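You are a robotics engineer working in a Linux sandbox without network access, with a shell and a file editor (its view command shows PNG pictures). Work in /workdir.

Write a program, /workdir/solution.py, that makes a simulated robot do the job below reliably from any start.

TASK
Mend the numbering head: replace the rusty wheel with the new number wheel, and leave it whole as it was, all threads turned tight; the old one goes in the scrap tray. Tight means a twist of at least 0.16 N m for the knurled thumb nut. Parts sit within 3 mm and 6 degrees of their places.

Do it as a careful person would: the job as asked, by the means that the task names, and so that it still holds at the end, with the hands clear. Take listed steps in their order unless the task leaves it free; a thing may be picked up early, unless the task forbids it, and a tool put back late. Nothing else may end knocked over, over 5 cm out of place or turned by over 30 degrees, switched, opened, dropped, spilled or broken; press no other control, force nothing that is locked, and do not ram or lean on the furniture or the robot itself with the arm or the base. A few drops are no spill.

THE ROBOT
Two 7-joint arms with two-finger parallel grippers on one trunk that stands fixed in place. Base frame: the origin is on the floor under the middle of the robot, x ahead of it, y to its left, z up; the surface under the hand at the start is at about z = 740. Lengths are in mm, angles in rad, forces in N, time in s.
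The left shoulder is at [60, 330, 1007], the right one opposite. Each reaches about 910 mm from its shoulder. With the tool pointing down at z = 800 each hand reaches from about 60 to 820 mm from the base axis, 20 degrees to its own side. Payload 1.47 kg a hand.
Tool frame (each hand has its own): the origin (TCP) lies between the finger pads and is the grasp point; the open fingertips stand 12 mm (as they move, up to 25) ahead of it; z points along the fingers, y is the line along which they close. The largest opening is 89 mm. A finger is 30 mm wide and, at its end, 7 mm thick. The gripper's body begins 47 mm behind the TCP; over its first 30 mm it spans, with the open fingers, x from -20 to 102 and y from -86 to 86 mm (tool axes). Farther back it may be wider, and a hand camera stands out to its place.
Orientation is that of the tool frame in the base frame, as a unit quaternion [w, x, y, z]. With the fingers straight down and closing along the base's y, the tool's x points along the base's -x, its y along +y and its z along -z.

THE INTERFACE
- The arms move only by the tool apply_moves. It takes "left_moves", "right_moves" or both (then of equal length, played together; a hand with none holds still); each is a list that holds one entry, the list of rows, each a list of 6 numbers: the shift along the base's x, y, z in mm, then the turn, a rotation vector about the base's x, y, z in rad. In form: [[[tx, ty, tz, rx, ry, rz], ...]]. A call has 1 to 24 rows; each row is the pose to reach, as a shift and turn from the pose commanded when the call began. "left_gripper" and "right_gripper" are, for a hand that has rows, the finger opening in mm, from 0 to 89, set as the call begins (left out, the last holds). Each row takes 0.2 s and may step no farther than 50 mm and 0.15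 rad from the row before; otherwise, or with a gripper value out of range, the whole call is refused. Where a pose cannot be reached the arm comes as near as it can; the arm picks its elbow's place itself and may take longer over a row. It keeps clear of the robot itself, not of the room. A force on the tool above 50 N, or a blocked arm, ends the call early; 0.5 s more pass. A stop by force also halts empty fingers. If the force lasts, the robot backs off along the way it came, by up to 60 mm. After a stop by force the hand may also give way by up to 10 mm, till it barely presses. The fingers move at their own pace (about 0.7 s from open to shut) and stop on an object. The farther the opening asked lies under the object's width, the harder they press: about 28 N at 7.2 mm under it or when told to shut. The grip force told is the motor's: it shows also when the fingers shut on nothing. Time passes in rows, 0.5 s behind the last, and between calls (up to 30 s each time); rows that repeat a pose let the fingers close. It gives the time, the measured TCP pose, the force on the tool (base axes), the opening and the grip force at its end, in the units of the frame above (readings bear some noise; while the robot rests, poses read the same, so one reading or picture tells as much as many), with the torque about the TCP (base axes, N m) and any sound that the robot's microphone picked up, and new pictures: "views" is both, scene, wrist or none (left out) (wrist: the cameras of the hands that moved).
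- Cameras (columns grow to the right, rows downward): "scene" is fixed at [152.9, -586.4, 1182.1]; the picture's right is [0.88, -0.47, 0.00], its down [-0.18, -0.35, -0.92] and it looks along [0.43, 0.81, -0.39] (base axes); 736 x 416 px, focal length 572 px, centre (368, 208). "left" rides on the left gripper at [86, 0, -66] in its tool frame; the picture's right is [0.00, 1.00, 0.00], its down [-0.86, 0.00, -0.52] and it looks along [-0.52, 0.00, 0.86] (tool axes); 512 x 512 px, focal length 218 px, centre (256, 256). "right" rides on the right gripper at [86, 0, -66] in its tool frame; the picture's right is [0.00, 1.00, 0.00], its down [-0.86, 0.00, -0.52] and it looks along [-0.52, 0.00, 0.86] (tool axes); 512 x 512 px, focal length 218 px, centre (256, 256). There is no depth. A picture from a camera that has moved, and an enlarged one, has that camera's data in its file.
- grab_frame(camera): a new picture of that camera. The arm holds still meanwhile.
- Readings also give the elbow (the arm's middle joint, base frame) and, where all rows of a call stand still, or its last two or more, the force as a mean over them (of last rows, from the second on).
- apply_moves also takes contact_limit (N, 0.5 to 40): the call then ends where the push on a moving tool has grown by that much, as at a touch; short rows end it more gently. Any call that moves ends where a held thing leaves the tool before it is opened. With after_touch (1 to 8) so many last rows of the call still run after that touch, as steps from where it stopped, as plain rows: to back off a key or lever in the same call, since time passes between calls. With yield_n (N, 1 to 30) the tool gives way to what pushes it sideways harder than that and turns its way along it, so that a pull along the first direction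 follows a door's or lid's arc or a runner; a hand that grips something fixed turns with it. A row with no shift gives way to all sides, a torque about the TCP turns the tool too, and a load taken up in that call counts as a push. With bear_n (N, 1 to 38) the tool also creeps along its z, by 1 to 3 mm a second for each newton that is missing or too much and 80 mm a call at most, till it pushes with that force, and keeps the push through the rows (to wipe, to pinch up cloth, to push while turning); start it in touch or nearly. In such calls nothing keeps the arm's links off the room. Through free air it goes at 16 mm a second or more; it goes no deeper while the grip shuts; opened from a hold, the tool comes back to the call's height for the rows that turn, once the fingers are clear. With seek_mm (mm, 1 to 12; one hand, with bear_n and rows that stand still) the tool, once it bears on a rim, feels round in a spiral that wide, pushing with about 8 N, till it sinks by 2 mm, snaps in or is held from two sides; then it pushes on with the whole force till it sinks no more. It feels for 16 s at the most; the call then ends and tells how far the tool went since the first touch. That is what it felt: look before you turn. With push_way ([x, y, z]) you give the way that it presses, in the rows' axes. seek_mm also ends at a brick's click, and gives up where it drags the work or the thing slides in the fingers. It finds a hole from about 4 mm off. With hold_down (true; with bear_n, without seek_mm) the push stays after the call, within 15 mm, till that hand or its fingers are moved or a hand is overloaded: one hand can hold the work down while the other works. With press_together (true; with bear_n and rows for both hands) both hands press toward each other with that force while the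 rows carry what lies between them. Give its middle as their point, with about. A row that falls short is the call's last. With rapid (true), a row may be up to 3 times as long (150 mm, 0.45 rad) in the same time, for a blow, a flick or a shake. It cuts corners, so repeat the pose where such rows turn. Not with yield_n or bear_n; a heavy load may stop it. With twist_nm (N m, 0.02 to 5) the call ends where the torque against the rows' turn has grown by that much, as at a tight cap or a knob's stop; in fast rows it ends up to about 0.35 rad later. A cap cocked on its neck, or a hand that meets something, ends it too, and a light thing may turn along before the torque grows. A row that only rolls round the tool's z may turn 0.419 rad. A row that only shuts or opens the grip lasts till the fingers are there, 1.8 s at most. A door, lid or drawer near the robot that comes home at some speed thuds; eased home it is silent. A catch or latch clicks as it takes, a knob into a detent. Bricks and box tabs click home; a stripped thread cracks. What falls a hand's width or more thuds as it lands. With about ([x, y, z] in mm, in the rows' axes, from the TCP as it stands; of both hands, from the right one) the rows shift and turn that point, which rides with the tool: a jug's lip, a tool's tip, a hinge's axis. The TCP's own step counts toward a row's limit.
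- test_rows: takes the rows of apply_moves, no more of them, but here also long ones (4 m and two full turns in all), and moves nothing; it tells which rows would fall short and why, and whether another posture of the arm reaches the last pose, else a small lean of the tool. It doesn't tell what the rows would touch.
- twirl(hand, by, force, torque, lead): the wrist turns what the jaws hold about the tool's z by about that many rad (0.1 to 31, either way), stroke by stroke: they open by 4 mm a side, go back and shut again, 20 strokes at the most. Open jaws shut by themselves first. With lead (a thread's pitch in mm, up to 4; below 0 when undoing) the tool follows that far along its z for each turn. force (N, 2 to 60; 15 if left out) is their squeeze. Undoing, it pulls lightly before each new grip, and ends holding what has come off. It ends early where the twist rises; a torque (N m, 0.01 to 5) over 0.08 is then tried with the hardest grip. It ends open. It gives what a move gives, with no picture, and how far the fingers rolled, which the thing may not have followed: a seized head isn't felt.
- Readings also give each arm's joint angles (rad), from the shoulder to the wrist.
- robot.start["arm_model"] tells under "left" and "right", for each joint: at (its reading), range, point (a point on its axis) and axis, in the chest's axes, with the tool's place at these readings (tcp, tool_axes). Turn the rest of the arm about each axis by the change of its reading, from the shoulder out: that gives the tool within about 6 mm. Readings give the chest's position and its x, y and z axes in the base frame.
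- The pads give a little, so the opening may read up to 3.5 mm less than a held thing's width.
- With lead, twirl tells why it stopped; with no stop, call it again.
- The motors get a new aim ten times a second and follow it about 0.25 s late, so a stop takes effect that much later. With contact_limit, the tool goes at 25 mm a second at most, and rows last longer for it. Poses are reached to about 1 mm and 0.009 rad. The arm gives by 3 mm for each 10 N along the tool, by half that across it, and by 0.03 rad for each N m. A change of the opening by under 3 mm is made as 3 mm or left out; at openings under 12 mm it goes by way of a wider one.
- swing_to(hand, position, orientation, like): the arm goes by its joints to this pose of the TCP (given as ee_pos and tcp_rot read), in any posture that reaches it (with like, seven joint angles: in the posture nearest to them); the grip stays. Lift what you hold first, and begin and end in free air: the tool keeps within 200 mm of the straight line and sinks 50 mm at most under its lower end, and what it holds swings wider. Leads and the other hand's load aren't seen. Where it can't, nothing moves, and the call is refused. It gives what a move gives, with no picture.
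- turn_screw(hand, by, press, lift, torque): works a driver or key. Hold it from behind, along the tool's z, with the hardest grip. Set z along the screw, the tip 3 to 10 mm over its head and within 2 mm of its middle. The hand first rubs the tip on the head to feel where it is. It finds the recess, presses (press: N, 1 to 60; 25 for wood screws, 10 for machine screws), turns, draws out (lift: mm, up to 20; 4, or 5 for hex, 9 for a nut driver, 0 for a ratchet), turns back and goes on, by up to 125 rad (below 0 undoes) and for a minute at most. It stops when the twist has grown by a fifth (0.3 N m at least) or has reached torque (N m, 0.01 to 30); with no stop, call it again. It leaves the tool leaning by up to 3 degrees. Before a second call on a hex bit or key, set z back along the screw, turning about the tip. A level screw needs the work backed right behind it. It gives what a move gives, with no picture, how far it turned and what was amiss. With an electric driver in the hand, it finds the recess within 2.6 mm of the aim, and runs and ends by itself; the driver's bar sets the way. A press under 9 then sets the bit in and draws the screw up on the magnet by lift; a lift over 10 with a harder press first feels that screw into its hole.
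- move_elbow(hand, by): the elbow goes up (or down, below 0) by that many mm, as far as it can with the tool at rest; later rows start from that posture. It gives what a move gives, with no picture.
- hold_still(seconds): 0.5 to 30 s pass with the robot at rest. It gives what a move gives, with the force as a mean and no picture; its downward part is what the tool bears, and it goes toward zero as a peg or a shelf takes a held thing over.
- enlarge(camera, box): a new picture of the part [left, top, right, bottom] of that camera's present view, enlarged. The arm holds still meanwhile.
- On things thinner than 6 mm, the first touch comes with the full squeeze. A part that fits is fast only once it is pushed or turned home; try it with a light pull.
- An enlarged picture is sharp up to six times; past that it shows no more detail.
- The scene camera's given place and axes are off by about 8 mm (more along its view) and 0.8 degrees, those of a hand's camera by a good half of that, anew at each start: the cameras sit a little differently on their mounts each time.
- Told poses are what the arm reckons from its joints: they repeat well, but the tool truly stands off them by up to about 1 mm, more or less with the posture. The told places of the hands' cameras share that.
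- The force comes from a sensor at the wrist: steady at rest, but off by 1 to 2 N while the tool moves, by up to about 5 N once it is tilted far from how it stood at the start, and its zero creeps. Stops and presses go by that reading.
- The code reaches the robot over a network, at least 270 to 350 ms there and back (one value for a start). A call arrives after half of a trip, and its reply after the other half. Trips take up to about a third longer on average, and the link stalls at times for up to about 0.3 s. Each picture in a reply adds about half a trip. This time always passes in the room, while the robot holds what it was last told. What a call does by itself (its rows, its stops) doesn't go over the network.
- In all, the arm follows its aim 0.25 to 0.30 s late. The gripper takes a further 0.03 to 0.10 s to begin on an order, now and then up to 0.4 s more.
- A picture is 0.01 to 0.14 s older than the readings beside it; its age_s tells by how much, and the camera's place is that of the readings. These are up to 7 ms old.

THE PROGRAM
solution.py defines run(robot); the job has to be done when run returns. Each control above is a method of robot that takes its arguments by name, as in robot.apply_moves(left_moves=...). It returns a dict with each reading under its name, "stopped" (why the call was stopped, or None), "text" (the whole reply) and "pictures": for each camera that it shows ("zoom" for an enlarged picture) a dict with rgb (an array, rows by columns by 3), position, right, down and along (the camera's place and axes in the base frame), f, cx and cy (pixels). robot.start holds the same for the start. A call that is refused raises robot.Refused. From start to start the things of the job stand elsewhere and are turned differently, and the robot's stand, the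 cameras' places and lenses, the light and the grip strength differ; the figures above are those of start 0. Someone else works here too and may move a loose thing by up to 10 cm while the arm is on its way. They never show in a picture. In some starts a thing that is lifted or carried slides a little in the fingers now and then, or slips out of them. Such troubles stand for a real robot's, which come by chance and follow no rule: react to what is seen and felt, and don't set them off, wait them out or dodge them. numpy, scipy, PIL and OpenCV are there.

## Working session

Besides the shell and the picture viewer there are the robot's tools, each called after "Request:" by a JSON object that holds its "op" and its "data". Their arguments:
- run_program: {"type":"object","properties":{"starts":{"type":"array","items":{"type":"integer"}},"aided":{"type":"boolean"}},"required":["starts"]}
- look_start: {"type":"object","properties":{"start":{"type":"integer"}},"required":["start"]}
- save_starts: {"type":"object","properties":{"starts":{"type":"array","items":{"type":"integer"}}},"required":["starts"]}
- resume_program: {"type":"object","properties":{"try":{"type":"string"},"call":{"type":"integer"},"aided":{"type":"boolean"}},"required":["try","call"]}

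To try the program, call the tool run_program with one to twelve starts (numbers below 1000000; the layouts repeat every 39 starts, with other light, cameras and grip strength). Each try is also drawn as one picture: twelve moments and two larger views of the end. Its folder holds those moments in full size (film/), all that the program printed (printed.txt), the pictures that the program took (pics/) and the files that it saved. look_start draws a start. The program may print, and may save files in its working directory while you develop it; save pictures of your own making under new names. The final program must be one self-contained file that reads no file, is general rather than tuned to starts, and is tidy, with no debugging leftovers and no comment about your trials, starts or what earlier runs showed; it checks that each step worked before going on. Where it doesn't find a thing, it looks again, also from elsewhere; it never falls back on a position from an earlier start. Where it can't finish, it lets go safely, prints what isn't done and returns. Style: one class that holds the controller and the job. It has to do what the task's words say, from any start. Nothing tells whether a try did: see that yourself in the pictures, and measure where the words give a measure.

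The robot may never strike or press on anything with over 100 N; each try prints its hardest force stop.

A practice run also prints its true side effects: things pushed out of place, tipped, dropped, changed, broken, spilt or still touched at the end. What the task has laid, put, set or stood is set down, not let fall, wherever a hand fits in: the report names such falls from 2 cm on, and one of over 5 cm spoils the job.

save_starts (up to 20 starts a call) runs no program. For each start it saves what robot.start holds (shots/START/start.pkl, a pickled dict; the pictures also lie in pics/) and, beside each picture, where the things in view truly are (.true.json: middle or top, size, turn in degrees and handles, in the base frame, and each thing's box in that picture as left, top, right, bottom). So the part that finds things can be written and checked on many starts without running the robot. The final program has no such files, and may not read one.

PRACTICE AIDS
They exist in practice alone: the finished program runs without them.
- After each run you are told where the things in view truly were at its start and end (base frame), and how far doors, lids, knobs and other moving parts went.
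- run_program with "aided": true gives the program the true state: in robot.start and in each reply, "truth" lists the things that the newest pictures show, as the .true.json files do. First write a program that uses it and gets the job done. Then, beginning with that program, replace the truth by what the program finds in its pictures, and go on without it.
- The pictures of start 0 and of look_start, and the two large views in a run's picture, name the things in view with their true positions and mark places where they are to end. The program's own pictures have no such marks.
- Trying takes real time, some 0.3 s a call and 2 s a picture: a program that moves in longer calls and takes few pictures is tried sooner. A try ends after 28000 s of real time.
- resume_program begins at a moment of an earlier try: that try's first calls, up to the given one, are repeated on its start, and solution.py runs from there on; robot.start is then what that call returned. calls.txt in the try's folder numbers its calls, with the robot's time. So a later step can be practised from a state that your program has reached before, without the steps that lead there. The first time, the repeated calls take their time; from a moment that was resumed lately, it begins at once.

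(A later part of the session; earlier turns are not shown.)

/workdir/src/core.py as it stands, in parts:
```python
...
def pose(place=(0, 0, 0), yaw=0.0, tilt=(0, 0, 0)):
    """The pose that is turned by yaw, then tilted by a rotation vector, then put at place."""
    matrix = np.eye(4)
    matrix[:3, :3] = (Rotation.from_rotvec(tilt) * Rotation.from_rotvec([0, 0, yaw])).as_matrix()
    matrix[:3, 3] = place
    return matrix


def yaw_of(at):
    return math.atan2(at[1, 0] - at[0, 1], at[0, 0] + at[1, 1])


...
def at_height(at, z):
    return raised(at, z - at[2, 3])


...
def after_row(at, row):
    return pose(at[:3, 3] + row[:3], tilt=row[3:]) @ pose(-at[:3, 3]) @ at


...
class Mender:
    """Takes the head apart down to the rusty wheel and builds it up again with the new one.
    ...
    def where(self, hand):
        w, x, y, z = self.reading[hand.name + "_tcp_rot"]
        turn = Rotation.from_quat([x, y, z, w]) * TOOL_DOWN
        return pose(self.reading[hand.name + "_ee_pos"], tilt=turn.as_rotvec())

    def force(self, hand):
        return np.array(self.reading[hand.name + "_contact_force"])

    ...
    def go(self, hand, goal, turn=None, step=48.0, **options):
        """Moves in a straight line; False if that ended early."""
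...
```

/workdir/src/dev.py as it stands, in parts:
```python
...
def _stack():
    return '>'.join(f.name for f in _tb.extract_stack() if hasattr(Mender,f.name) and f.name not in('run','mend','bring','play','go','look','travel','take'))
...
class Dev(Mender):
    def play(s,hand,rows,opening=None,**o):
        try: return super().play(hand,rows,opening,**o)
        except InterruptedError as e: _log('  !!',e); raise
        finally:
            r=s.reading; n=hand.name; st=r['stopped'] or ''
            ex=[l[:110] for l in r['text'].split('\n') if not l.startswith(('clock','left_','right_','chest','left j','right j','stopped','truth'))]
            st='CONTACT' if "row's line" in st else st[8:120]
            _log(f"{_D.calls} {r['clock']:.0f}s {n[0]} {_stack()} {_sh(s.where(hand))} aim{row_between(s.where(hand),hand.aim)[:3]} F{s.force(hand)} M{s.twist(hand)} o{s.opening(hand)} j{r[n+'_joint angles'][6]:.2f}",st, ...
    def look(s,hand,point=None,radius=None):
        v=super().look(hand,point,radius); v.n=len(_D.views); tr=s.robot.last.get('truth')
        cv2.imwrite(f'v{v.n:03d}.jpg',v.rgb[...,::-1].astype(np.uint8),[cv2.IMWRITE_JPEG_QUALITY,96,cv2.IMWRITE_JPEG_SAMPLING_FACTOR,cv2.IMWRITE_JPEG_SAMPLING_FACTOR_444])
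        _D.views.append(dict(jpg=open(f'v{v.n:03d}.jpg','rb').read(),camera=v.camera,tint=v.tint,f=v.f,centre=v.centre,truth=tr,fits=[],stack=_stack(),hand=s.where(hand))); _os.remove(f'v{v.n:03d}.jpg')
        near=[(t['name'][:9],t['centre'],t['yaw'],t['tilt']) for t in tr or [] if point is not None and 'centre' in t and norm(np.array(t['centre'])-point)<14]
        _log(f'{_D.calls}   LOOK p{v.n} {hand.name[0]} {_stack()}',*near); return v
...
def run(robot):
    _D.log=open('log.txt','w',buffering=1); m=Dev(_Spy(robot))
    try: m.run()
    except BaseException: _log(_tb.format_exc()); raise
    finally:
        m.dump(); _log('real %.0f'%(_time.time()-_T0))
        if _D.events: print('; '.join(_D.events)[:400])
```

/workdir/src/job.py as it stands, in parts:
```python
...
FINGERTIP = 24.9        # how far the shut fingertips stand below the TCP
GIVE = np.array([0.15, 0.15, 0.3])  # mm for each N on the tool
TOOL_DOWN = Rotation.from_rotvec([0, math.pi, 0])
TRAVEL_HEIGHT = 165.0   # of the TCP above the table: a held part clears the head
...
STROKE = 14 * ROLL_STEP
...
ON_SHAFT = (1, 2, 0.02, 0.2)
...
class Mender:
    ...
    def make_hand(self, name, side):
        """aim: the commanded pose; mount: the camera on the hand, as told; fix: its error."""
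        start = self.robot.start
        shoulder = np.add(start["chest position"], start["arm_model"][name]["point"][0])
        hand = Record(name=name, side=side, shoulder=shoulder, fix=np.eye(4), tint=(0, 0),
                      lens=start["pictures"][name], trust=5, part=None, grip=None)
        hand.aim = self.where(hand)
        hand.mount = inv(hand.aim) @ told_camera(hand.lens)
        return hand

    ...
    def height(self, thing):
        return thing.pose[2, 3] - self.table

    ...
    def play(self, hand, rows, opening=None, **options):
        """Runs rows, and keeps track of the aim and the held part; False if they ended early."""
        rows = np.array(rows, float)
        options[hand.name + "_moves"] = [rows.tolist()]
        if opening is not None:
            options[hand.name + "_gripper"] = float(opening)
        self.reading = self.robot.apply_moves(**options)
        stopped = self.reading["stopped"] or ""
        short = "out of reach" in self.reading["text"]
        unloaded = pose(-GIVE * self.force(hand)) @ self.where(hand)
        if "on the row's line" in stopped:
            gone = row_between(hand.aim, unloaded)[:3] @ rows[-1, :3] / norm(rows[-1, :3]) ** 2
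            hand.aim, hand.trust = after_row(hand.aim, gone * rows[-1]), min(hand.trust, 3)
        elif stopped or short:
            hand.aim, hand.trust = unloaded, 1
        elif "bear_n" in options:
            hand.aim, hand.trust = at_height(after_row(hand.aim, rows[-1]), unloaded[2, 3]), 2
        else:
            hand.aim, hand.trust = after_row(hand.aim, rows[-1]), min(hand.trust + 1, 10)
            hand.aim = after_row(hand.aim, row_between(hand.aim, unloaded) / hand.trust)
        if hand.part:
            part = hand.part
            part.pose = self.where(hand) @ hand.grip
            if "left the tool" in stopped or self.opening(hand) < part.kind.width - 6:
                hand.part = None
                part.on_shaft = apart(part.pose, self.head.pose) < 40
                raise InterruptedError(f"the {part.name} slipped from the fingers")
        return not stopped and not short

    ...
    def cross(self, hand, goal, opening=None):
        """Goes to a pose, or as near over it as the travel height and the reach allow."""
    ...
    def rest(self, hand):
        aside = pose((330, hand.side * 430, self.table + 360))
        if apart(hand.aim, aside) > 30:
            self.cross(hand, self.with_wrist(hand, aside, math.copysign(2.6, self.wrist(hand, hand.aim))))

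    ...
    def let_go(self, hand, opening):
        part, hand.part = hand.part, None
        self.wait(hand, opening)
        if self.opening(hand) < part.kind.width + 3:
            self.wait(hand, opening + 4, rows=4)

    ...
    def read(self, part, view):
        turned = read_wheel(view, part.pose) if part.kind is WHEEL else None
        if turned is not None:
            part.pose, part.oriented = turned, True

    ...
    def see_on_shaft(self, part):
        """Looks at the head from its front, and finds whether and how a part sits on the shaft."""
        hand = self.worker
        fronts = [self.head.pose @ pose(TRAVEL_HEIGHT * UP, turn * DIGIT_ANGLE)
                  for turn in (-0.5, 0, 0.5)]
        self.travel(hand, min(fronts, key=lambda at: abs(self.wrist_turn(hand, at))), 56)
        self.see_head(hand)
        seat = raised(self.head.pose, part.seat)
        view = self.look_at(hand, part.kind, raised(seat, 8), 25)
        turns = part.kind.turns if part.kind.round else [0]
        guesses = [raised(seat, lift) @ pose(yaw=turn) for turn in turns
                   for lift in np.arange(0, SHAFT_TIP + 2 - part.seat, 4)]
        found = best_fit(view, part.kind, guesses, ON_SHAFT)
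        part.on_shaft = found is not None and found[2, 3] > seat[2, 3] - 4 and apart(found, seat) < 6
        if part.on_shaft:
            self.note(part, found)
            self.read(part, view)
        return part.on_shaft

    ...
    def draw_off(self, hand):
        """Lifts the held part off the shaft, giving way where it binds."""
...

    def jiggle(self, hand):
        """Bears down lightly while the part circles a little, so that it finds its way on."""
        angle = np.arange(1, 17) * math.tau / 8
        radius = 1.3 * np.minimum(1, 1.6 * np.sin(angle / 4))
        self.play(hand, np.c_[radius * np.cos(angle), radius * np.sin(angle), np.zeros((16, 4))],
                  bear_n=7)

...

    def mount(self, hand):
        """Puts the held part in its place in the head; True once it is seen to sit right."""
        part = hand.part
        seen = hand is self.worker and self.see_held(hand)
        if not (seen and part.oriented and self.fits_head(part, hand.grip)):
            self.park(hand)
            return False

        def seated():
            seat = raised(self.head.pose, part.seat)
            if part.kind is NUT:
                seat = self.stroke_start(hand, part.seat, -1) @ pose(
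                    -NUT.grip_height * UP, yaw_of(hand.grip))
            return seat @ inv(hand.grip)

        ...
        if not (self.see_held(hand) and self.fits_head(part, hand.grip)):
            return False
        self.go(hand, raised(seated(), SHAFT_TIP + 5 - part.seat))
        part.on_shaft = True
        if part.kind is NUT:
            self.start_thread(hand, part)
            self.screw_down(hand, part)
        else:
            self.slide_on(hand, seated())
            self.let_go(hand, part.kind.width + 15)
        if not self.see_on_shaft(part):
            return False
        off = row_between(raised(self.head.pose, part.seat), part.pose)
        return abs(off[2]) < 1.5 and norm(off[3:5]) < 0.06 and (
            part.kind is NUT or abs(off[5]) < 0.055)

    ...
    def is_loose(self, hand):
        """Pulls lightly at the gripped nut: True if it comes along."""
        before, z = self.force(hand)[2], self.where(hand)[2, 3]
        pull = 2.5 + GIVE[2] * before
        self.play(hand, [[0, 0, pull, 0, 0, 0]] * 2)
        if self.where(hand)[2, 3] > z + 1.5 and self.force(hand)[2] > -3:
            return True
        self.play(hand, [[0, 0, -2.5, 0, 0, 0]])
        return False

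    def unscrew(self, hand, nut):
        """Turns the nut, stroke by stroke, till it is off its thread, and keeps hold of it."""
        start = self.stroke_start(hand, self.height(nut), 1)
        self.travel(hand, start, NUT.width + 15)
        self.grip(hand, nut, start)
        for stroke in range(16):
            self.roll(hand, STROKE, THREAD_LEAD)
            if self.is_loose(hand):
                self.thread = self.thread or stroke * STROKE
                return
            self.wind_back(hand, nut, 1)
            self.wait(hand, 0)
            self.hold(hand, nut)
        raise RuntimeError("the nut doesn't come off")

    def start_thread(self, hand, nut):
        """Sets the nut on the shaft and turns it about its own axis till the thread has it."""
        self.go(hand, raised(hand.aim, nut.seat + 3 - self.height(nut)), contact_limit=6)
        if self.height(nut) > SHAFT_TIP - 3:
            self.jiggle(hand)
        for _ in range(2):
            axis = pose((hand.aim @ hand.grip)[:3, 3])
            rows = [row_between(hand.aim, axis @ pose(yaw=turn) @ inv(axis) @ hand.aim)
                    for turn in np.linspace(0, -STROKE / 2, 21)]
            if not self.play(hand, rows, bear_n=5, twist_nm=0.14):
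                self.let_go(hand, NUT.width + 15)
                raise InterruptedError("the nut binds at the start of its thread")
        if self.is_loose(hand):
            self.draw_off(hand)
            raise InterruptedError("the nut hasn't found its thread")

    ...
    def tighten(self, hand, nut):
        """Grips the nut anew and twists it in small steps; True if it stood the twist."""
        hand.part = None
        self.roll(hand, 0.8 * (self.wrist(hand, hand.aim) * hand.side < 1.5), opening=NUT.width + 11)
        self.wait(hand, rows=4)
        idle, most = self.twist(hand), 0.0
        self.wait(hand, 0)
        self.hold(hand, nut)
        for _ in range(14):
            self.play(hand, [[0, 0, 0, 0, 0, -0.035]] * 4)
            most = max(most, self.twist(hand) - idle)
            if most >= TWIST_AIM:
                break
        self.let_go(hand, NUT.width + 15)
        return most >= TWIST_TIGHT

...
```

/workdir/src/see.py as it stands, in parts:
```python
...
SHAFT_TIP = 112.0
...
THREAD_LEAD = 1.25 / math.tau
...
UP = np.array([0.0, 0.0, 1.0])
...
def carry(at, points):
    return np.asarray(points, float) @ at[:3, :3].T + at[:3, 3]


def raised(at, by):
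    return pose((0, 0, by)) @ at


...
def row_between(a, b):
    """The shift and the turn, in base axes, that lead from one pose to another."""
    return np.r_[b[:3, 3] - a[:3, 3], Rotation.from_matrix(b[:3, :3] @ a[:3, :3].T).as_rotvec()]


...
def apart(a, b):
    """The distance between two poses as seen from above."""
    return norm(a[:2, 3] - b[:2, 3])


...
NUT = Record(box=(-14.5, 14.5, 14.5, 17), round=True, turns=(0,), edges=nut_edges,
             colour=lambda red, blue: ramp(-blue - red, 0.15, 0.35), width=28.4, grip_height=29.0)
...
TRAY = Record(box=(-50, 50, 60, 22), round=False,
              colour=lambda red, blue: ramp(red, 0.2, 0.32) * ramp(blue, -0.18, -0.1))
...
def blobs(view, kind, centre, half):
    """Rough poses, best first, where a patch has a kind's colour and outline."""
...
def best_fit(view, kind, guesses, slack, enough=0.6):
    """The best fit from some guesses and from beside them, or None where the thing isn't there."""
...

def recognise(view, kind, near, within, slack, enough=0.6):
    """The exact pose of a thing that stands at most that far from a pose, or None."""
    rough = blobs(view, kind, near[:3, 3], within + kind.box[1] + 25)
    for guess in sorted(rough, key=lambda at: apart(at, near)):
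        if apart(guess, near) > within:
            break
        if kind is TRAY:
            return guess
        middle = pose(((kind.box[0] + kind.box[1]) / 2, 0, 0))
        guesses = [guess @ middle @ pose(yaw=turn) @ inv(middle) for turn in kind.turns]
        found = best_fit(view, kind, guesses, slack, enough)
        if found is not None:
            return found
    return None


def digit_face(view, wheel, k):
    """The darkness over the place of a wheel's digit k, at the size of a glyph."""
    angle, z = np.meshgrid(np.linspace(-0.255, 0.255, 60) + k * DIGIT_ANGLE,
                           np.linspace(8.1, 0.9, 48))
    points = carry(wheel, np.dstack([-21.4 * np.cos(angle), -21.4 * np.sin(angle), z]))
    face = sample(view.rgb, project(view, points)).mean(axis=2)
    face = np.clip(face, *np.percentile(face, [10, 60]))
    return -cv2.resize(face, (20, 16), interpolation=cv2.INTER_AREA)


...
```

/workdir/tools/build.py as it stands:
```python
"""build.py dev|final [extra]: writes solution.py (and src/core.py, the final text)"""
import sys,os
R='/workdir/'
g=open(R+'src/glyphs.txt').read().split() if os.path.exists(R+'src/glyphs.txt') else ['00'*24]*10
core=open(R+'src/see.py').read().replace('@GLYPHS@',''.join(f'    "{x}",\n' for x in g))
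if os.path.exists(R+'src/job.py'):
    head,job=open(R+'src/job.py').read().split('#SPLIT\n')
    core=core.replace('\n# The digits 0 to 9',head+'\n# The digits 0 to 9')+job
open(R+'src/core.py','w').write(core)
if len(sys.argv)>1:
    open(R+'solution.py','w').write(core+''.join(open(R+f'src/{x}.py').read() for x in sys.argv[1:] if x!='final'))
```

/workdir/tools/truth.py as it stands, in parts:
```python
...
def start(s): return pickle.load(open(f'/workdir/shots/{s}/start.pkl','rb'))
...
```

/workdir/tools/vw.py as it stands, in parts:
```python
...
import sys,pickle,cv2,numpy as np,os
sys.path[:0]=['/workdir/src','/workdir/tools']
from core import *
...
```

Request:
{"op": "resume_program", "data": {"try": "009_start11", "call": 153, "aided": true}}

```text
start 11: the program ran to its end; ended at 426 s after 64 calls; force stops 0; side effects: nh wheel3 is still touched; picture: runs/010_start11/film.png
truly, at the start (base frame, mm): numbering head stand middle [612.0, 427.0, 796.0], turned 1.0 degrees; number wheel middle [612.0, 419.0, 778.0], turned 1.0 degrees; number wheel middle [612.0, 419.0, 790.0], turned 1.0 degrees; number wheel middle [612.0, 419.0, 802.0], turned 1.0 degrees; new number wheel middle [560.0, 86.0, 746.0], turned 13.0 degrees; number wheel middle [612.0, 419.0, 826.0], turned 1.0 degrees; end plate middle [612.0, 434.0, 836.0], turned 1.0 degrees; knurled thumb nut middle [612.0, 419.0, 849.0], turned 1.0 degrees; rusty wheel middle [612.0, 419.0, 814.0], turned 1.0 degrees; scrap top [549.0, 636.0, 744.0], turned -76.0 degrees
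truly, at the end (base frame, mm): numbering head stand middle [612.0, 427.0, 796.0], turned 1.0 degrees; number wheel middle [612.0, 419.0, 778.0], turned 1.0 degrees; number wheel middle [612.0, 419.0, 790.0], turned 1.0 degrees; number wheel middle [612.0, 419.0, 802.0], turned 1.0 degrees; new number wheel middle [613.0, 420.0, 847.0], turned 1.0 degrees; number wheel middle [492.0, 309.0, 746.0], turned -11.0 degrees; end plate middle [589.0, 287.0, 744.0], turned -16.0 degrees; knurled thumb nut middle [464.0, 421.0, 748.0], turned 59.0 degrees; rusty wheel middle [548.0, 638.0, 750.0], turned 94.0 degrees; scrap top [549.0, 636.0, 744.0], turned -76.0 degrees; scrap tray middle [549.0, 636.0, 751.0], turned -76.0 degrees; numbering head leaflet middle [934.0, 483.0, 873.0], turned -83.0 degrees
3 [-0.2  0.1 36.1] F [ 0.8 -4.5 -2. ] y108.0 
300 play (0, 1) 0 [-0.3  0.1 36.4] F [ 1.  -1.1 -2. ] y108.1 
301 play (0, 1) -1 [-0.6 -0.4 36.1] F [ 0.5  0.5 -1.2] y108.1 
302 play (0, 1) -2 [ 0.  -1.3 35.9] F [ 0.   2.5 -1.2] y108.1 
303 play (0, 1) -3 [ 0.  -1.3 35.9] F [ 0.1  3.  -1.1] y108.1 
304 play (0, 1) 0 [-0.4 -0.7 36.7] F [ 0.4  0.9 -1.4] y108.1 
307 trial 0 [ 0.7 -0.3 33. ] F [-0.4  0.1 -0.7] y108.2 
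315   seek [ 0.2 -0.7  0.3] F [0.4 0.7 0.4] y107.7 ft hand): it sank and bears again, or is
318 trial 1 [-0.3  0.1 32.7] F [ 0.6 -0.3 -0.6] y108.2 
321   stroke [ 0.3  0.1 32.9] F [ 0.5 -1.8  1.8] y108.2 
323   stroke [-0.4  0.  32.6] F [-2.1 -2.2  5.5] y108.2 
326   stroke [ 0.  -0.3 28.2] F [ 1.3 -2.2 -0.6] y108.2 
329 trial 2 [-0.1 -1.3 32.4] F [ 1.1  1.1 -1.5] y108.2 
334   seek [ 0.2 -0.7 -0.2] F [0.6 0.7 0.5] y108.2 ft hand): it sank and bears again, or is
337 trial 3 [ 0.3  0.3 32.3] F [-1.  -2.1 -1. ] y108.2 
340   stroke [ 0.3  0.3 32.3] F [-2.7 -1.4  3.9] y108.2 
342   stroke [ 0.3  0.3 32.3] F [-2.6 -1.3  4.4] y108.2 
345   stroke [ 0.3  0.3 32.3] F [-1.5 -0.1  4.4] y108.2 
348   stroke [ 0.3  0.3 32.3] F [-2.3 -1.2  4.8] y108.1 
351 trial 4 [ 0.1  0.  32.5] F [ 0.4 -0.5 -1. ] y108.2 
357   seek [-0.9 -0.5 32.1] F [1.1 0.4 0. ] y107.9 ft hand): it sank and bears again, or is
360 trial 5 [ 0.7 -0.6 32.3] F [ 0.6  0.8 -0.5] y108.0 
362   stroke [ 0.5 -0.4 26. ] F [ 0.7  0.6 -1.2] y108.3 
365 trial 6 [ 0.3 -0.1 31.9] F [ 0.9 -0.2 -0.5] y108.3 
373   seek [ 0.3 -0.7 -0.6] F [0.5 0.8 0.2] y107.7 ft hand): it sank and bears again, or is
377 trial 7 [ 0.1 -0.6 -0.2] F [-0.4  0.4  3.2] y108.2 
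380 trial 8 [-0.1  0.  31.8] F [ 0.4  0.1 -0.3] y108.2 
391   seek [ 0.1 -0.9 -0.6] F [1.1 0.8 0.2] y108.0 ft hand): it sank and bears again, or is
394 trial 9 [-0.1 -0.1 31.6] F [ 1.  -0.2 -0.3] y108.0 
397   stroke [ 0.1  0.  31.6] F [ 2.3 -0.3  1.7] y108.4 
399   stroke [-0.3 -0.2 31.6] F [-0.8 -1.2  6.5] y108.3 
402   stroke [-0.2  0.  31.6] F [ 3.3 -0.3  0.4] y108.4 
404   stroke [-0.1  0.  31.6] F [ 3.  -0.4 -0.2] y108.4 
407 trial 10 [ 0.7 -0.5 31.6] F [ 0.6  0.9 -0.1] y108.4 
413   seek [-0.8 -0.9 31.6] F [ 1.8  0.9 -0.5] y108.4 ft hand): it sank and bears again, or is
416 trial 11 [ 0.2  0.1 31.5] F [ 0.4 -0.5 -0.3] y108.4 
418   stroke [-0.1  0.2 31.5] F [-1.9 -1.7  5.5] y108.4 
421   stroke [ 0.4  0.1 31.4] F [-0.6 -1.4  2.6] y108.4 
423   stroke [-0.1  0.2 31.4] F [-2.  -1.8  5.9] y108.4 
426   stroke [ 0.4  0.1 31.4] F [-0.6 -1.6  2.8] y108.4
```

```bash
cd /workdir && head -16 runs/010_start11/printed.txt
```

```text
286 down [ 0.1 -0.4 36. ] F [ 0.5  0.4 -1.5] y108.2 
287 play (1, 0) 1 [ 0.7 -0.2 35.8] F [-1.7 -0.7 -0.8] y108.1 
288 play (1, 0) 2 [ 0.7 -0.2 35.8] F [-2.6 -1.  -1.7] y108.2 
289 play (1, 0) 3 [ 0.8 -0.2 35.8] F [-4.7 -0.8 -0.6] y108.2 
291 play (1, 0) 0 [ 0.1  0.1 36.7] F [ 0.7 -0.1 -1.4] y108.2 
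292 play (1, 0) -1 [-0.4 -0.2 36.4] F [ 2.5 -0.6 -1.6] y108.1 
293 play (1, 0) -2 [-0.4 -0.2 36.4] F [ 3.6 -0.5 -1.3] y108.2 
294 play (1, 0) -3 [-0.8 -0.1 36.4] F [ 5.8 -0.4 -2.1] y108.1 
295 play (1, 0) 0 [-0.3  0.2 36. ] F [ 1.1 -1.4 -1.1] y108.2 
296 play (0, 1) 1 [-0.3  0.2 36. ] F [ 1.3 -1.9 -1.5] y108.2 
298 play (0, 1) 2 [-0.1  0.1 36. ] F [ 1.7 -3.5 -2.3] y108.1 
299 play (0, 1) 3 [-0.2  0.1 36.1] F [ 0.8 -4.5 -2. ] y108.0 
300 play (0, 1) 0 [-0.3  0.1 36.4] F [ 1.  -1.1 -2. ] y108.1 
301 play (0, 1) -1 [-0.6 -0.4 36.1] F [ 0.5  0.5 -1.2] y108.1 
302 play (0, 1) -2 [ 0.  -1.3 35.9] F [ 0.   2.5 -1.2] y108.1 
303 play (0, 1) -3 [ 0.  -1.3 35.9] F [ 0.1  3.  -1.1] y108.1 
```

```bash
cd /workdir && cat > src/exp1.py <<'E'


def run(robot):
    m=Mender.__new__(Mender); m.robot=robot; m.reading=robot.start; m.table=740.1
    h=Record(name='left',side=1,trust=5,part=None); h.aim=m.where(h); m.hands=[h]
    np.set_printoptions(suppress=True,linewidth=250,precision=1)
    base=pose((612.3,418.4,882),math.radians(108.2)); seat=833.1; L=open('log.txt','w')
    def rel(): return (m.where(h)[:3,3]-[612.3,418.4,seat])
    def note(s): print(f"{m.reading['clock']:.0f}",s,rel(),'F',m.force(h),'y%.1f'%math.degrees(yaw_of(m.where(h))),file=L)
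    def raw(rows,**o):
        rows=np.array(rows,float); m.reading=robot.apply_moves(left_moves=[rows.tolist()],**o); h.aim=after_row(h.aim,rows[-1])
    m.go(h,base); m.go(h,at_height(base,869),contact_limit=7); note('down')
    t=np.arange(1,21)/20; z0=np.zeros(20)
    r=3.5*np.sin(t*math.tau*5); ros=np.c_[r*np.cos(t*math.pi*1.2),r*np.sin(t*math.pi*1.2)]
    a=t*math.tau*2; env=np.minimum(1,4*np.sin(t*math.pi)); u=np.c_[np.cos(a),np.sin(a)]*env[:,None]
    def wob(tilt,push): return np.c_[u*(-push+tilt*25.5),z0-1.5,-u[:,1]*tilt,u[:,0]*tilt,z0]
    S={'ros':np.c_[ros,z0-0.8,z0,z0,z0],'ramp':np.c_[ros,-0.2-1.8*t,z0,z0,z0],'wob':wob(0.05,2.5),'twist':np.c_[u*2.5,z0-1.2,z0,z0,0.07*np.sin(t*math.tau*5)]}
    res={k:'' for k in S}; names=list(S); n=0
    for k in range(60):
        ang=k*2.4; off=np.array([math.cos(ang),math.sin(ang),0])*0.7
        m.go(h,pose(off)@at_height(base,870),step=25); m.go(h,at_height(h.aim,seat+27),contact_limit=7); note(f'trial {k}')
        if rel()[2]<29: continue
        s=names[n%len(S)]; n+=1; z=rel()[2]
        raw(S[s]); note('  '+s); m.go(h,at_height(h.aim,seat+27),contact_limit=6); note('    push')
        res[s]+='+' if rel()[2]<z-2 else '-'
        if n>=8*len(S): break
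    print(k,res)
E
python3 tools/build.py exp1
```

```text
(no output)
```

Request:
{"op": "resume_program", "data": {"try": "009_start11", "call": 153, "aided": true}}

```text
start 11: the program ran to its end; ended at 620 s after 164 calls; force stops 0; side effects: nh wheel3 is still touched; picture: runs/011_start11/film.png
truly, at the start (base frame, mm): numbering head stand middle [612.0, 427.0, 796.0], turned 1.0 degrees; number wheel middle [612.0, 419.0, 778.0], turned 1.0 degrees; number wheel middle [612.0, 419.0, 790.0], turned 1.0 degrees; number wheel middle [612.0, 419.0, 802.0], turned 1.0 degrees; new number wheel middle [560.0, 86.0, 746.0], turned 13.0 degrees; number wheel middle [612.0, 419.0, 826.0], turned 1.0 degrees; end plate middle [612.0, 434.0, 836.0], turned 1.0 degrees; knurled thumb nut middle [612.0, 419.0, 849.0], turned 1.0 degrees; rusty wheel middle [612.0, 419.0, 814.0], turned 1.0 degrees; scrap top [549.0, 636.0, 744.0], turned -76.0 degrees
truly, at the end (base frame, mm): numbering head stand middle [612.0, 427.0, 796.0], turned 1.0 degrees; number wheel middle [612.0, 419.0, 778.0], turned 1.0 degrees; number wheel middle [612.0, 419.0, 790.0], turned 1.0 degrees; number wheel middle [612.0, 419.0, 802.0], turned 1.0 degrees; new number wheel middle [612.0, 420.0, 847.0], turned 0.0 degrees; number wheel middle [492.0, 309.0, 746.0], turned -11.0 degrees; end plate middle [589.0, 287.0, 744.0], turned -16.0 degrees; knurled thumb nut middle [464.0, 421.0, 748.0], turned 59.0 degrees; rusty wheel middle [548.0, 638.0, 750.0], turned 94.0 degrees; scrap top [549.0, 636.0, 744.0], turned -76.0 degrees; scrap tray middle [549.0, 636.0, 751.0], turned -76.0 degrees; numbering head leaflet middle [934.0, 483.0, 873.0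], turned -83.0 degrees
48 {'ros': '+++++++-', 'ramp': '+++++++-', 'wob': '++++++++', 'twist': '+++++++-'}
```

```bash
cd /workdir && sed -E 's/ +/ /g' runs/011_start11/log.txt | paste -sd' ' | sed -E 's/ ([0-9]+ trial)/\n\1/g' | cut -c1-200
```

```text
286 down [ 0.1 0.2 36.1] F [ 0.4 0.4 -1.4] y108.2
289 trial 0 [ 1. 0.1 33.1] F [ 0.4 0.6 -0.5] y108.2 294 ros [ 0.4 0.3 32.3] F [-0.1 0.3 -1.6] y108.2 295 push [ 0.5 0.3 26.5] F [ 0.8 0.6 -1.5] y108.2
297 trial 1 [-0.3 0.4 26.1] F [ 1. -0.2 -1.5] y108.2
300 trial 2 [ 0.5 -0.4 32.6] F [ 0.5 0.8 -0.7] y108.2 305 ramp [ 0.2 -0.4 30.4] F [ 0.3 2.5 -1.2] y108.2 306 push [ 0.2 -0.2 26.7] F [ 0.5 1.6 -1.5] y108.2
308 trial 3 [ 0.2 0.6 32.4] F [ 0.1 0.6 -0.5] y108.2 313 wob [ 0.1 0.5 30.4] F [ 0. -0.9 -1.7] y108.0 315 push [ 0.1 0.4 27.1] F [ 0.2 -0.4 -1.1] y108.0
317 trial 4 [-0.3 -0.4 32.6] F [ 0. 0.7 -0.2] y108.0 323 twist [-0.5 0. 31.3] F [ 3. 0.7 -1.5] y108.1 324 push [-0.5 0. 26.8] F [ 3.3 0.1 -0.5] y108.1
328 trial 5 [ 0.2 0. 26.2] F [ 0.5 0.4 -1.3] y108.1
330 trial 6 [ 0.2 0.6 32.3] F [ 0.3 0.2 -0.1] y108.1 335 ros [ 0.3 0.6 30.9] F [ 0.2 0.2 -1.5] y108.3 336 push [ 0.3 0.4 26.7] F [ 0.5 0.2 -1.1] y108.3
339 trial 7 [-0.3 -0.1 26.3] F [ 1.1 1.2 -1.4] y108.3
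342 trial 8 [ 0.7 0.3 32.1] F [ 0.5 0.8 -0.4] y108.3 346 ramp [ 0.5 0.3 29.4] F [-1.5 0.9 -2.1] y108.3 348 push [ 0.5 0.2 27.4] F [ 0. 0.8 -1.2] y108.3
350 trial 9 [-0.3 0.2 26.5] F [ 1.1 0.7 -1.6] y108.3
353 trial 10 [ 0.7 0. 31.9] F [ 0.6 1.1 -0.3] y108.3 358 wob [ 0.4 0.4 29.9] F [-0.2 0.8 -1.5] y108.2 359 push [ 0.3 -0.1 26.7] F [ 0.3 2.1 -1. ] y108.2
362 trial 11 [ 0.2 0.8 31.8] F [ 0.8 0.6 -0.2] y108.2 367 twist [ 0.5 0. 30.2] F [-0.6 -0.1 -1.3] y108.4 368 push [ 0.2 0.1 26.9] F [-0.1 0.5 -0.6] y108.4
370 trial 12 [-0.4 0.1 26.4] F [ 0.9 0.7 -0.9] y108.4
373 trial 13 [ 0.5 -0.4 31.7] F [ 0.9 0.7 -0.4] y107.8 378 ros [ 0.3 0.2 30.7] F [ 0.6 0.8 -1.3] y107.8 379 push [ 0.6 0.2 26.2] F [ 0.6 0.4 -1. ] y107.8
382 trial 14 [-0.2 0.4 25.7] F [ 1.4 0.6 -1.2] y108.4
384 trial 15 [-0.1 -0.3 26.8] F [ 0.9 0.9 -0.9] y108.4
387 trial 16 [ 0.4 0.5 31.4] F [0.6 0.8 0.1] y107.8 392 ramp [ 0.4 0.3 28.8] F [ 0.7 -0.1 -1.5] y107.8 393 push [ 0.2 0.1 26.7] F [ 0.1 0.4 -1.1] y107.8
395 trial 17 [-0.3 0. 26.5] F [ 1.2 0.4 -1.2] y108.4
398 trial 18 [ 0.4 -0.3 31.1] F [ 1. 0.9 -0.3] y108.4 403 wob [ 0.3 0.2 29.8] F [ 0.3 1. -1.3] y108.2 404 push [ 0.4 0.1 26.7] F [ 0.6 0.8 -1.2] y108.2
408 trial 19 [-0.1 0.6 31.1] F [1. 0.1 0. ] y108.2 413 twist [ 0.1 0.4 29.8] F [ 1.4 -0.5 -1.4] y108.3 414 push [ 0.2 0.6 27.6] F [ 0.3 -1.9 -0.5] y108.2
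417 trial 20 [-0.4 0.3 26.3] F [ 1.8 0.5 -1.3] y108.3
419 trial 21 [ 0.5 0.7 31.1] F [0.7 0.5 0.1] y108.3 424 ros [ 0.5 0.5 29.8] F [ 0.9 0.2 -1.2] y108.2 425 push [ 0.4 0.5 26.4] F [ 0.5 0.5 -1.1] y108.2
428 trial 22 [-0.3 0.3 30.5] F [ 1.7 0.4 -1.7] y108.2 433 ramp [-0.4 0.6 28.5] F [ 1.8 -0.1 -1.6] y108.2 434 push [-0.1 0.5 27.2] F [ 1.5 0.3 -1.3] y108.2
437 trial 23 [ 0.4 0. 30.8] F [0.9 0.9 0.1] y108.2 442 wob [-0.2 0.4 28.6] F [ 1.1 0.4 -1.3] y108.1 443 push [ 0.1 -0.3 26.8] F [ 0.4 1.4 -1. ] y108.0
446 trial 24 [ 0.3 0.6 30.8] F [ 1. 0.7 -0.3] y108.0 451 twist [ 0.2 0.1 28.9] F [-0.6 0.1 -1.6] y107.8 452 push [ 0.3 0.5 27. ] F [-1.6 -1.1 0. ] y107.8
455 trial 25 [-0.5 0.1 26.3] F [ 2.1 0.8 -1.7] y108.3
458 trial 26 [ 0.6 -0.4 30.7] F [ 0.9 0.8 -0.1] y108.3 463 ros [ 0.6 0.3 29.3] F [ 0.5 0.8 -1.3] y108.3 464 push [ 0.5 0.1 26.8] F [ 0.4 0.8 -1.2] y108.3
466 trial 27 [-0.4 0.2 25.6] F [ 1. 0.5 -1.3] y108.3
470 trial 28 [-0.4 -0.5 30.4] F [-0.1 2.7 4.7] y108.4 475 ramp [ 0.2 -0.3 24.2] F [ 1.6 3.4 -1.9] y108.4 476 push [-0.1 -0.2 25.8] F [ 2. 3.5 -2.1] y108.4
479 trial 29 [ 0.8 -0.1 30.4] F [ 0.7 1.3 -0.1] y108.3 484 wob [ 0.3 0.2 28.2] F [-0.7 0.3 -1.4] y107.8 485 push [ 0.4 0.2 26.5] F [ 0.5 0.9 -1.1] y107.8
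487 trial 30 [-0.4 -0.1 26.5] F [ 1.8 1.4 -1.6] y108.0
490 trial 31 [ 0.2 -0.6 30.2] F [0.7 1.8 0. ] y108.4 495 twist [ 0.4 -0.1 28.6] F [-0.6 1.9 -1.4] y108.3 496 push [ 0. -0.2 27.9] F [ 0. 3.2 -0.3] y108.3
500 trial 32 [ 0.3 0.6 30.2] F [ 0.6 0. -0.5] y108.3 505 ros [ 0.2 0.5 28.9] F [-0.2 -1.5 -1.8] y108.2 506 push [ 0.1 0.7 26.7] F [-0.9 -2.1 -0.5] y108.2
510 trial 33 [-0.3 -0.2 26.8] F [ 1.6 1.4 -1.3] y108.3
512 trial 34 [ 0.6 -0.2 30.1] F [0.9 0.6 0.1] y108.3 518 ramp [ 0.3 0.2 26.9] F [-1.5 1.4 -1.4] y108.2 519 push [ 0.3 0.2 26.8] F [-2.2 1.5 0.3] y108.2
521 trial 35 [-0.2 0.2 26.4] F [ 2.3 0.8 -1.5] y108.2
524 trial 36 [ 0.4 -0.4 30. ] F [-1.1 1.2 4.7] y108.2 529 wob [ 0.5 -0.4 25.5] F [-0.2 1.4 -1.3] y108.1 530 push [ 0.4 -0.4 26.5] F [-1.6 1.7 -2. ] y108.1
533 trial 37 [ 0.5 0.5 29.8] F [-1.3 0.2 3.4] y108.1 538 twist [ 0.5 0. 25.6] F [-2.2 0.9 -1.1] y108.0 539 push [ 0.5 0. 27.4] F [-0.5 1.2 -0.7] y108.0
543 trial 38 [-0.2 0.1 26.8] F [ 1.9 0.3 -1.6] y108.0
547 trial 39 [ 0.4 -0.1 25.7] F [ 0.6 0.9 -0.8] y108.0
549 trial 40 [ 0.3 0.9 29.8] F [-1.2 0.2 4.6] y108.4 554 ros [-0.4 0.6 25.9] F [ 1.7 -0.1 -1.2] y108.3 555 push [-0.4 0.5 26.1] F [ 1.3 0.3 -1.4] y108.3
558 trial 41 [-0.3 -0.1 25.9] F [ 2.1 2.2 -1.3] y108.3
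560 trial 42 [ 0.8 0.4 29.7] F [0.7 0.9 0.1] y108.3 565 ramp [ 0.9 -1.2 27. ] F [-0.5 -1.5 -0.8] y108.2 567 push [ 0.9 -1.2 27. ] F [-0.8 -1.5 -0.8] y108.2
569 trial 43 [ 0.3 -0.7 34.1] F [ 1.5 -1.9 -1.1] y108.1 574 wob [ 0.1 -1. 32.3] F [ 3.5 -2.4 -2.7] y108.2 575 push [ 0.4 -0.8 27.3] F [ 2.3 -2.1 -0.8] y108.2
578 trial 44 [ 0.6 -0.8 33.8] F [ 0.7 -0.5 -0.8] y108.3 583 twist [ 0.2 -1.3 32.8] F [ 1.7 -1. -1.2] y108.0 584 push [ 0.5 -0.9 27.6] F [ 2.3 -1.7 -1. ] y108.2
586 trial 45 [ 0.3 -0.8 33.6] F [ 1.9 -2. -1.2] y108.3 592 ros [ 0.8 -0.8 33.6] F [ 0.1 -3.1 1.7] y108.2 593 push [ 0.4 -0.7 33.6] F [ 1.7 -1.6 0.2] y108.1
596 trial 46 [ 0. -0.8 33.5] F [ 2.9 -0.8 -0.8] y108.2 600 ramp [ 0.8 -0.7 33.5] F [ 2.8 -1.8 2.2] y108.0 602 push [ 0.3 -0.7 33.5] F [ 1.7 -1.8 0.3] y108.0
605 trial 47 [ 0.7 -0.7 33.3] F [ 0.2 -1.8 0.5] y108.0 610 wob [ 0.6 -1. 31.3] F [ 1.1 -2.4 -1.9] y108.0 611 push [ 0.3 -0.9 27.2] F [ 0.7 -2.5 -0.6] y108.0
613 trial 48 [ 0.1 -0.8 33.3] F [ 1.5 -1.8 -1. ] y108.0 618 twist [ 0.3 -0.6 33.3] F [ 0.1 -2.7 2.1] y108.0 620 push [ 0.2 -0.6 33.3] F [ 2.5 -1.6 -0.1] y108.0
```

```bash
cd /workdir && cat > tools/ed.py <<'E'
def sub(path, old, new, count=1):
    path='/workdir/src/'+path; s=open(path).read()
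    assert s.count(old)>=1, ('missing', old[:70])
    assert count==0 or s.count(old)==count, ('ambiguous', s.count(old), old[:70])
    open(path,'w').write(s.replace(old,new))
def between(path, start, end, new):
    path='/workdir/src/'+path; s=open(path).read()
    assert s.count(start)==1, ('start', s.count(start), start)
    a=s.index(start); b=s.index(end,a+1)
    open(path,'w').write(s[:a]+new+s[b:])
E
cat > /tmp/e1.py <<'E'
import sys; sys.path.insert(0,'/workdir/tools')
from ed import *
between('see.py','def recognise(','def digit_face(','''def recognise(view, kind, near, within, slack, enough=0.6):
    """The exact pose of a thing that stands at most that far from a pose, or None."""
    rough = [at for at in blobs(view, kind, near[:3, 3], within + kind.box[1] + 25)
             if apart(at, near) < within]
    if kind is TRAY:
        return rough[0] if rough else None
    middle = pose(((kind.box[0] + kind.box[1]) / 2, 0, 0))
    guesses = [at @ middle @ pose(yaw=turn) @ inv(middle)
               for at in (near, *rough) for turn in kind.turns]
    return best_fit(view, kind, guesses, slack, enough)


''')
sub('job.py','GIVE = np.array([0.15, 0.15, 0.3])  # mm for each N on the tool\n','GIVE = 0.3              # how far the arm yields for each N on the tool\n')
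sub('job.py','lens=start["pictures"][name], trust=5, part=None','lens=start["pictures"][name], part=None')
between('job.py','        unloaded = pose(-GIVE','        if hand.part:\n            part = hand.part\n            part.pose','''        if "on the row's line" in stopped:
            gone = row_between(hand.aim, self.where(hand))[:3] @ last[:3] / norm(last[:3]) ** 2
            hand.aim = after_row(hand.aim, gone * last)
        elif stopped or short:
            hand.aim = self.where(hand)
        else:
            hand.aim = after_row(hand.aim, last)
            off = row_between(hand.aim, self.where(hand))
            if norm(last[:3]) > 10 and norm(self.force(hand)) < 3.5:
                share = 1 if norm(off[:3]) > 3 else np.array([0.1, 0.1, 0.3, 0.1, 0.1, 0.1])
                hand.aim = after_row(hand.aim, share * off)
''')
sub('job.py','''        rows = np.array(rows, float)
        options[hand.name + "_moves"] = [rows.tolist()]
''','''        last = np.array(rows[-1], float)
        options[hand.name + "_moves"] = [np.array(rows, float).tolist()]
''')
sub('job.py','guesses, ON_SHAFT)','guesses, ON_SHAFT, 0.45)')
between('job.py','    def jiggle(self','    def mount(self','''    def move_part(self, hand, moves, **options):
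        """Runs moves, given as poses in base axes, about the held part's origin."""
        pivot = pose((hand.aim @ hand.grip)[:3, 3])
        return self.play(hand, [row_between(hand.aim, pivot @ move @ inv(pivot) @ hand.aim)
                                for move in moves], **options)

    def wobble(self, hand, push):
        """Rocks the part round, so that its bore's low side hooks over the edge it rests on."""
        moves = []
        for share in np.arange(1, 21) / 20:
            way = carry(pose(yaw=2 * math.tau * share), [min(1, 4 * math.sin(math.pi * share)), 0, 0])
            moves.append(pose(-push * way - 1.5 * UP, tilt=0.05 * np.cross(UP, way)))
        self.move_part(hand, moves)

    def slide_on(self, hand, foot, enough):
        """Pushes the held part down the shaft toward a height, till it is near enough."""
        part = hand.part
        for push in (2.5, 2.5, 3.5, 4.5, None):
            self.go(hand, raised(hand.aim, foot - 4 - self.height(part)), contact_limit=7)
            if self.height(part) < foot + enough:
                return
            if push:
                self.wobble(hand, push)
        self.draw_off(hand)
        raise InterruptedError(f"the {part.name} doesn't go down the shaft")

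''')
sub('job.py','self.slide_on(hand, seated())','self.slide_on(hand, part.seat, 5)')
between('job.py','        before, z = self.force(hand)[2]','    def unscrew(','''        rest = at_height(hand.aim, self.where(hand)[2, 3])
        self.play(hand, [row_between(hand.aim, raised(rest, 2.8))] * 2)
        if self.where(hand)[2, 3] > rest[2, 3] + 1.3:
            return True
        self.go(hand, rest)
        return False

''')
between('job.py','        self.go(hand, raised(hand.aim, nut.seat + 3','                self.let_go(hand, NUT.width + 15)\n                raise','''        self.slide_on(hand, SHAFT_TIP - 5, 2.5)
        for press in (1.2, 0):
            moves = [pose((THREAD_LEAD * turn - press) * UP, turn)
                     for turn in np.linspace(0, -STROKE / 2, 21)]
            if not self.move_part(hand, moves, twist_nm=0.14):
''')
sub('job.py','for _ in range(14):','for _ in range(22):')
sub('dev.py','''        try: return super().play(hand,rows,opening,**o)
''','''        if 'tighten' in _stack() and 'truth' in s.robot.start: o['views']='wrist'
        try: return super().play(hand,rows,opening,**o)
''')
sub('dev.py','''            st='CONTACT\'''','''            if 'views' in o: ex=[t['yaw'] for t in r.get('truth',[]) if 'nut' in t['name']]
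            st='CONTACT\'''')
sub('dev.py',"and 'centre' in t and norm","and 'centre' in t and 'head' not in _stack() and norm")
sub('dev.py',"print('; '.join(_D.events)[:400])","print('; '.join(e[:44] for e in _D.events)[:200])")
E
python3 /tmp/e1.py && python3 tools/build.py dev && python3 -c "import solution" && grep -n "trust\|GIVE\|unloaded" src/job.py
```

```text
7:GIVE = 0.3              # how far the arm yields for each N on the tool
615:            self.go(hand, pose(GIVE * self.force(hand)) @ hand.aim)
```

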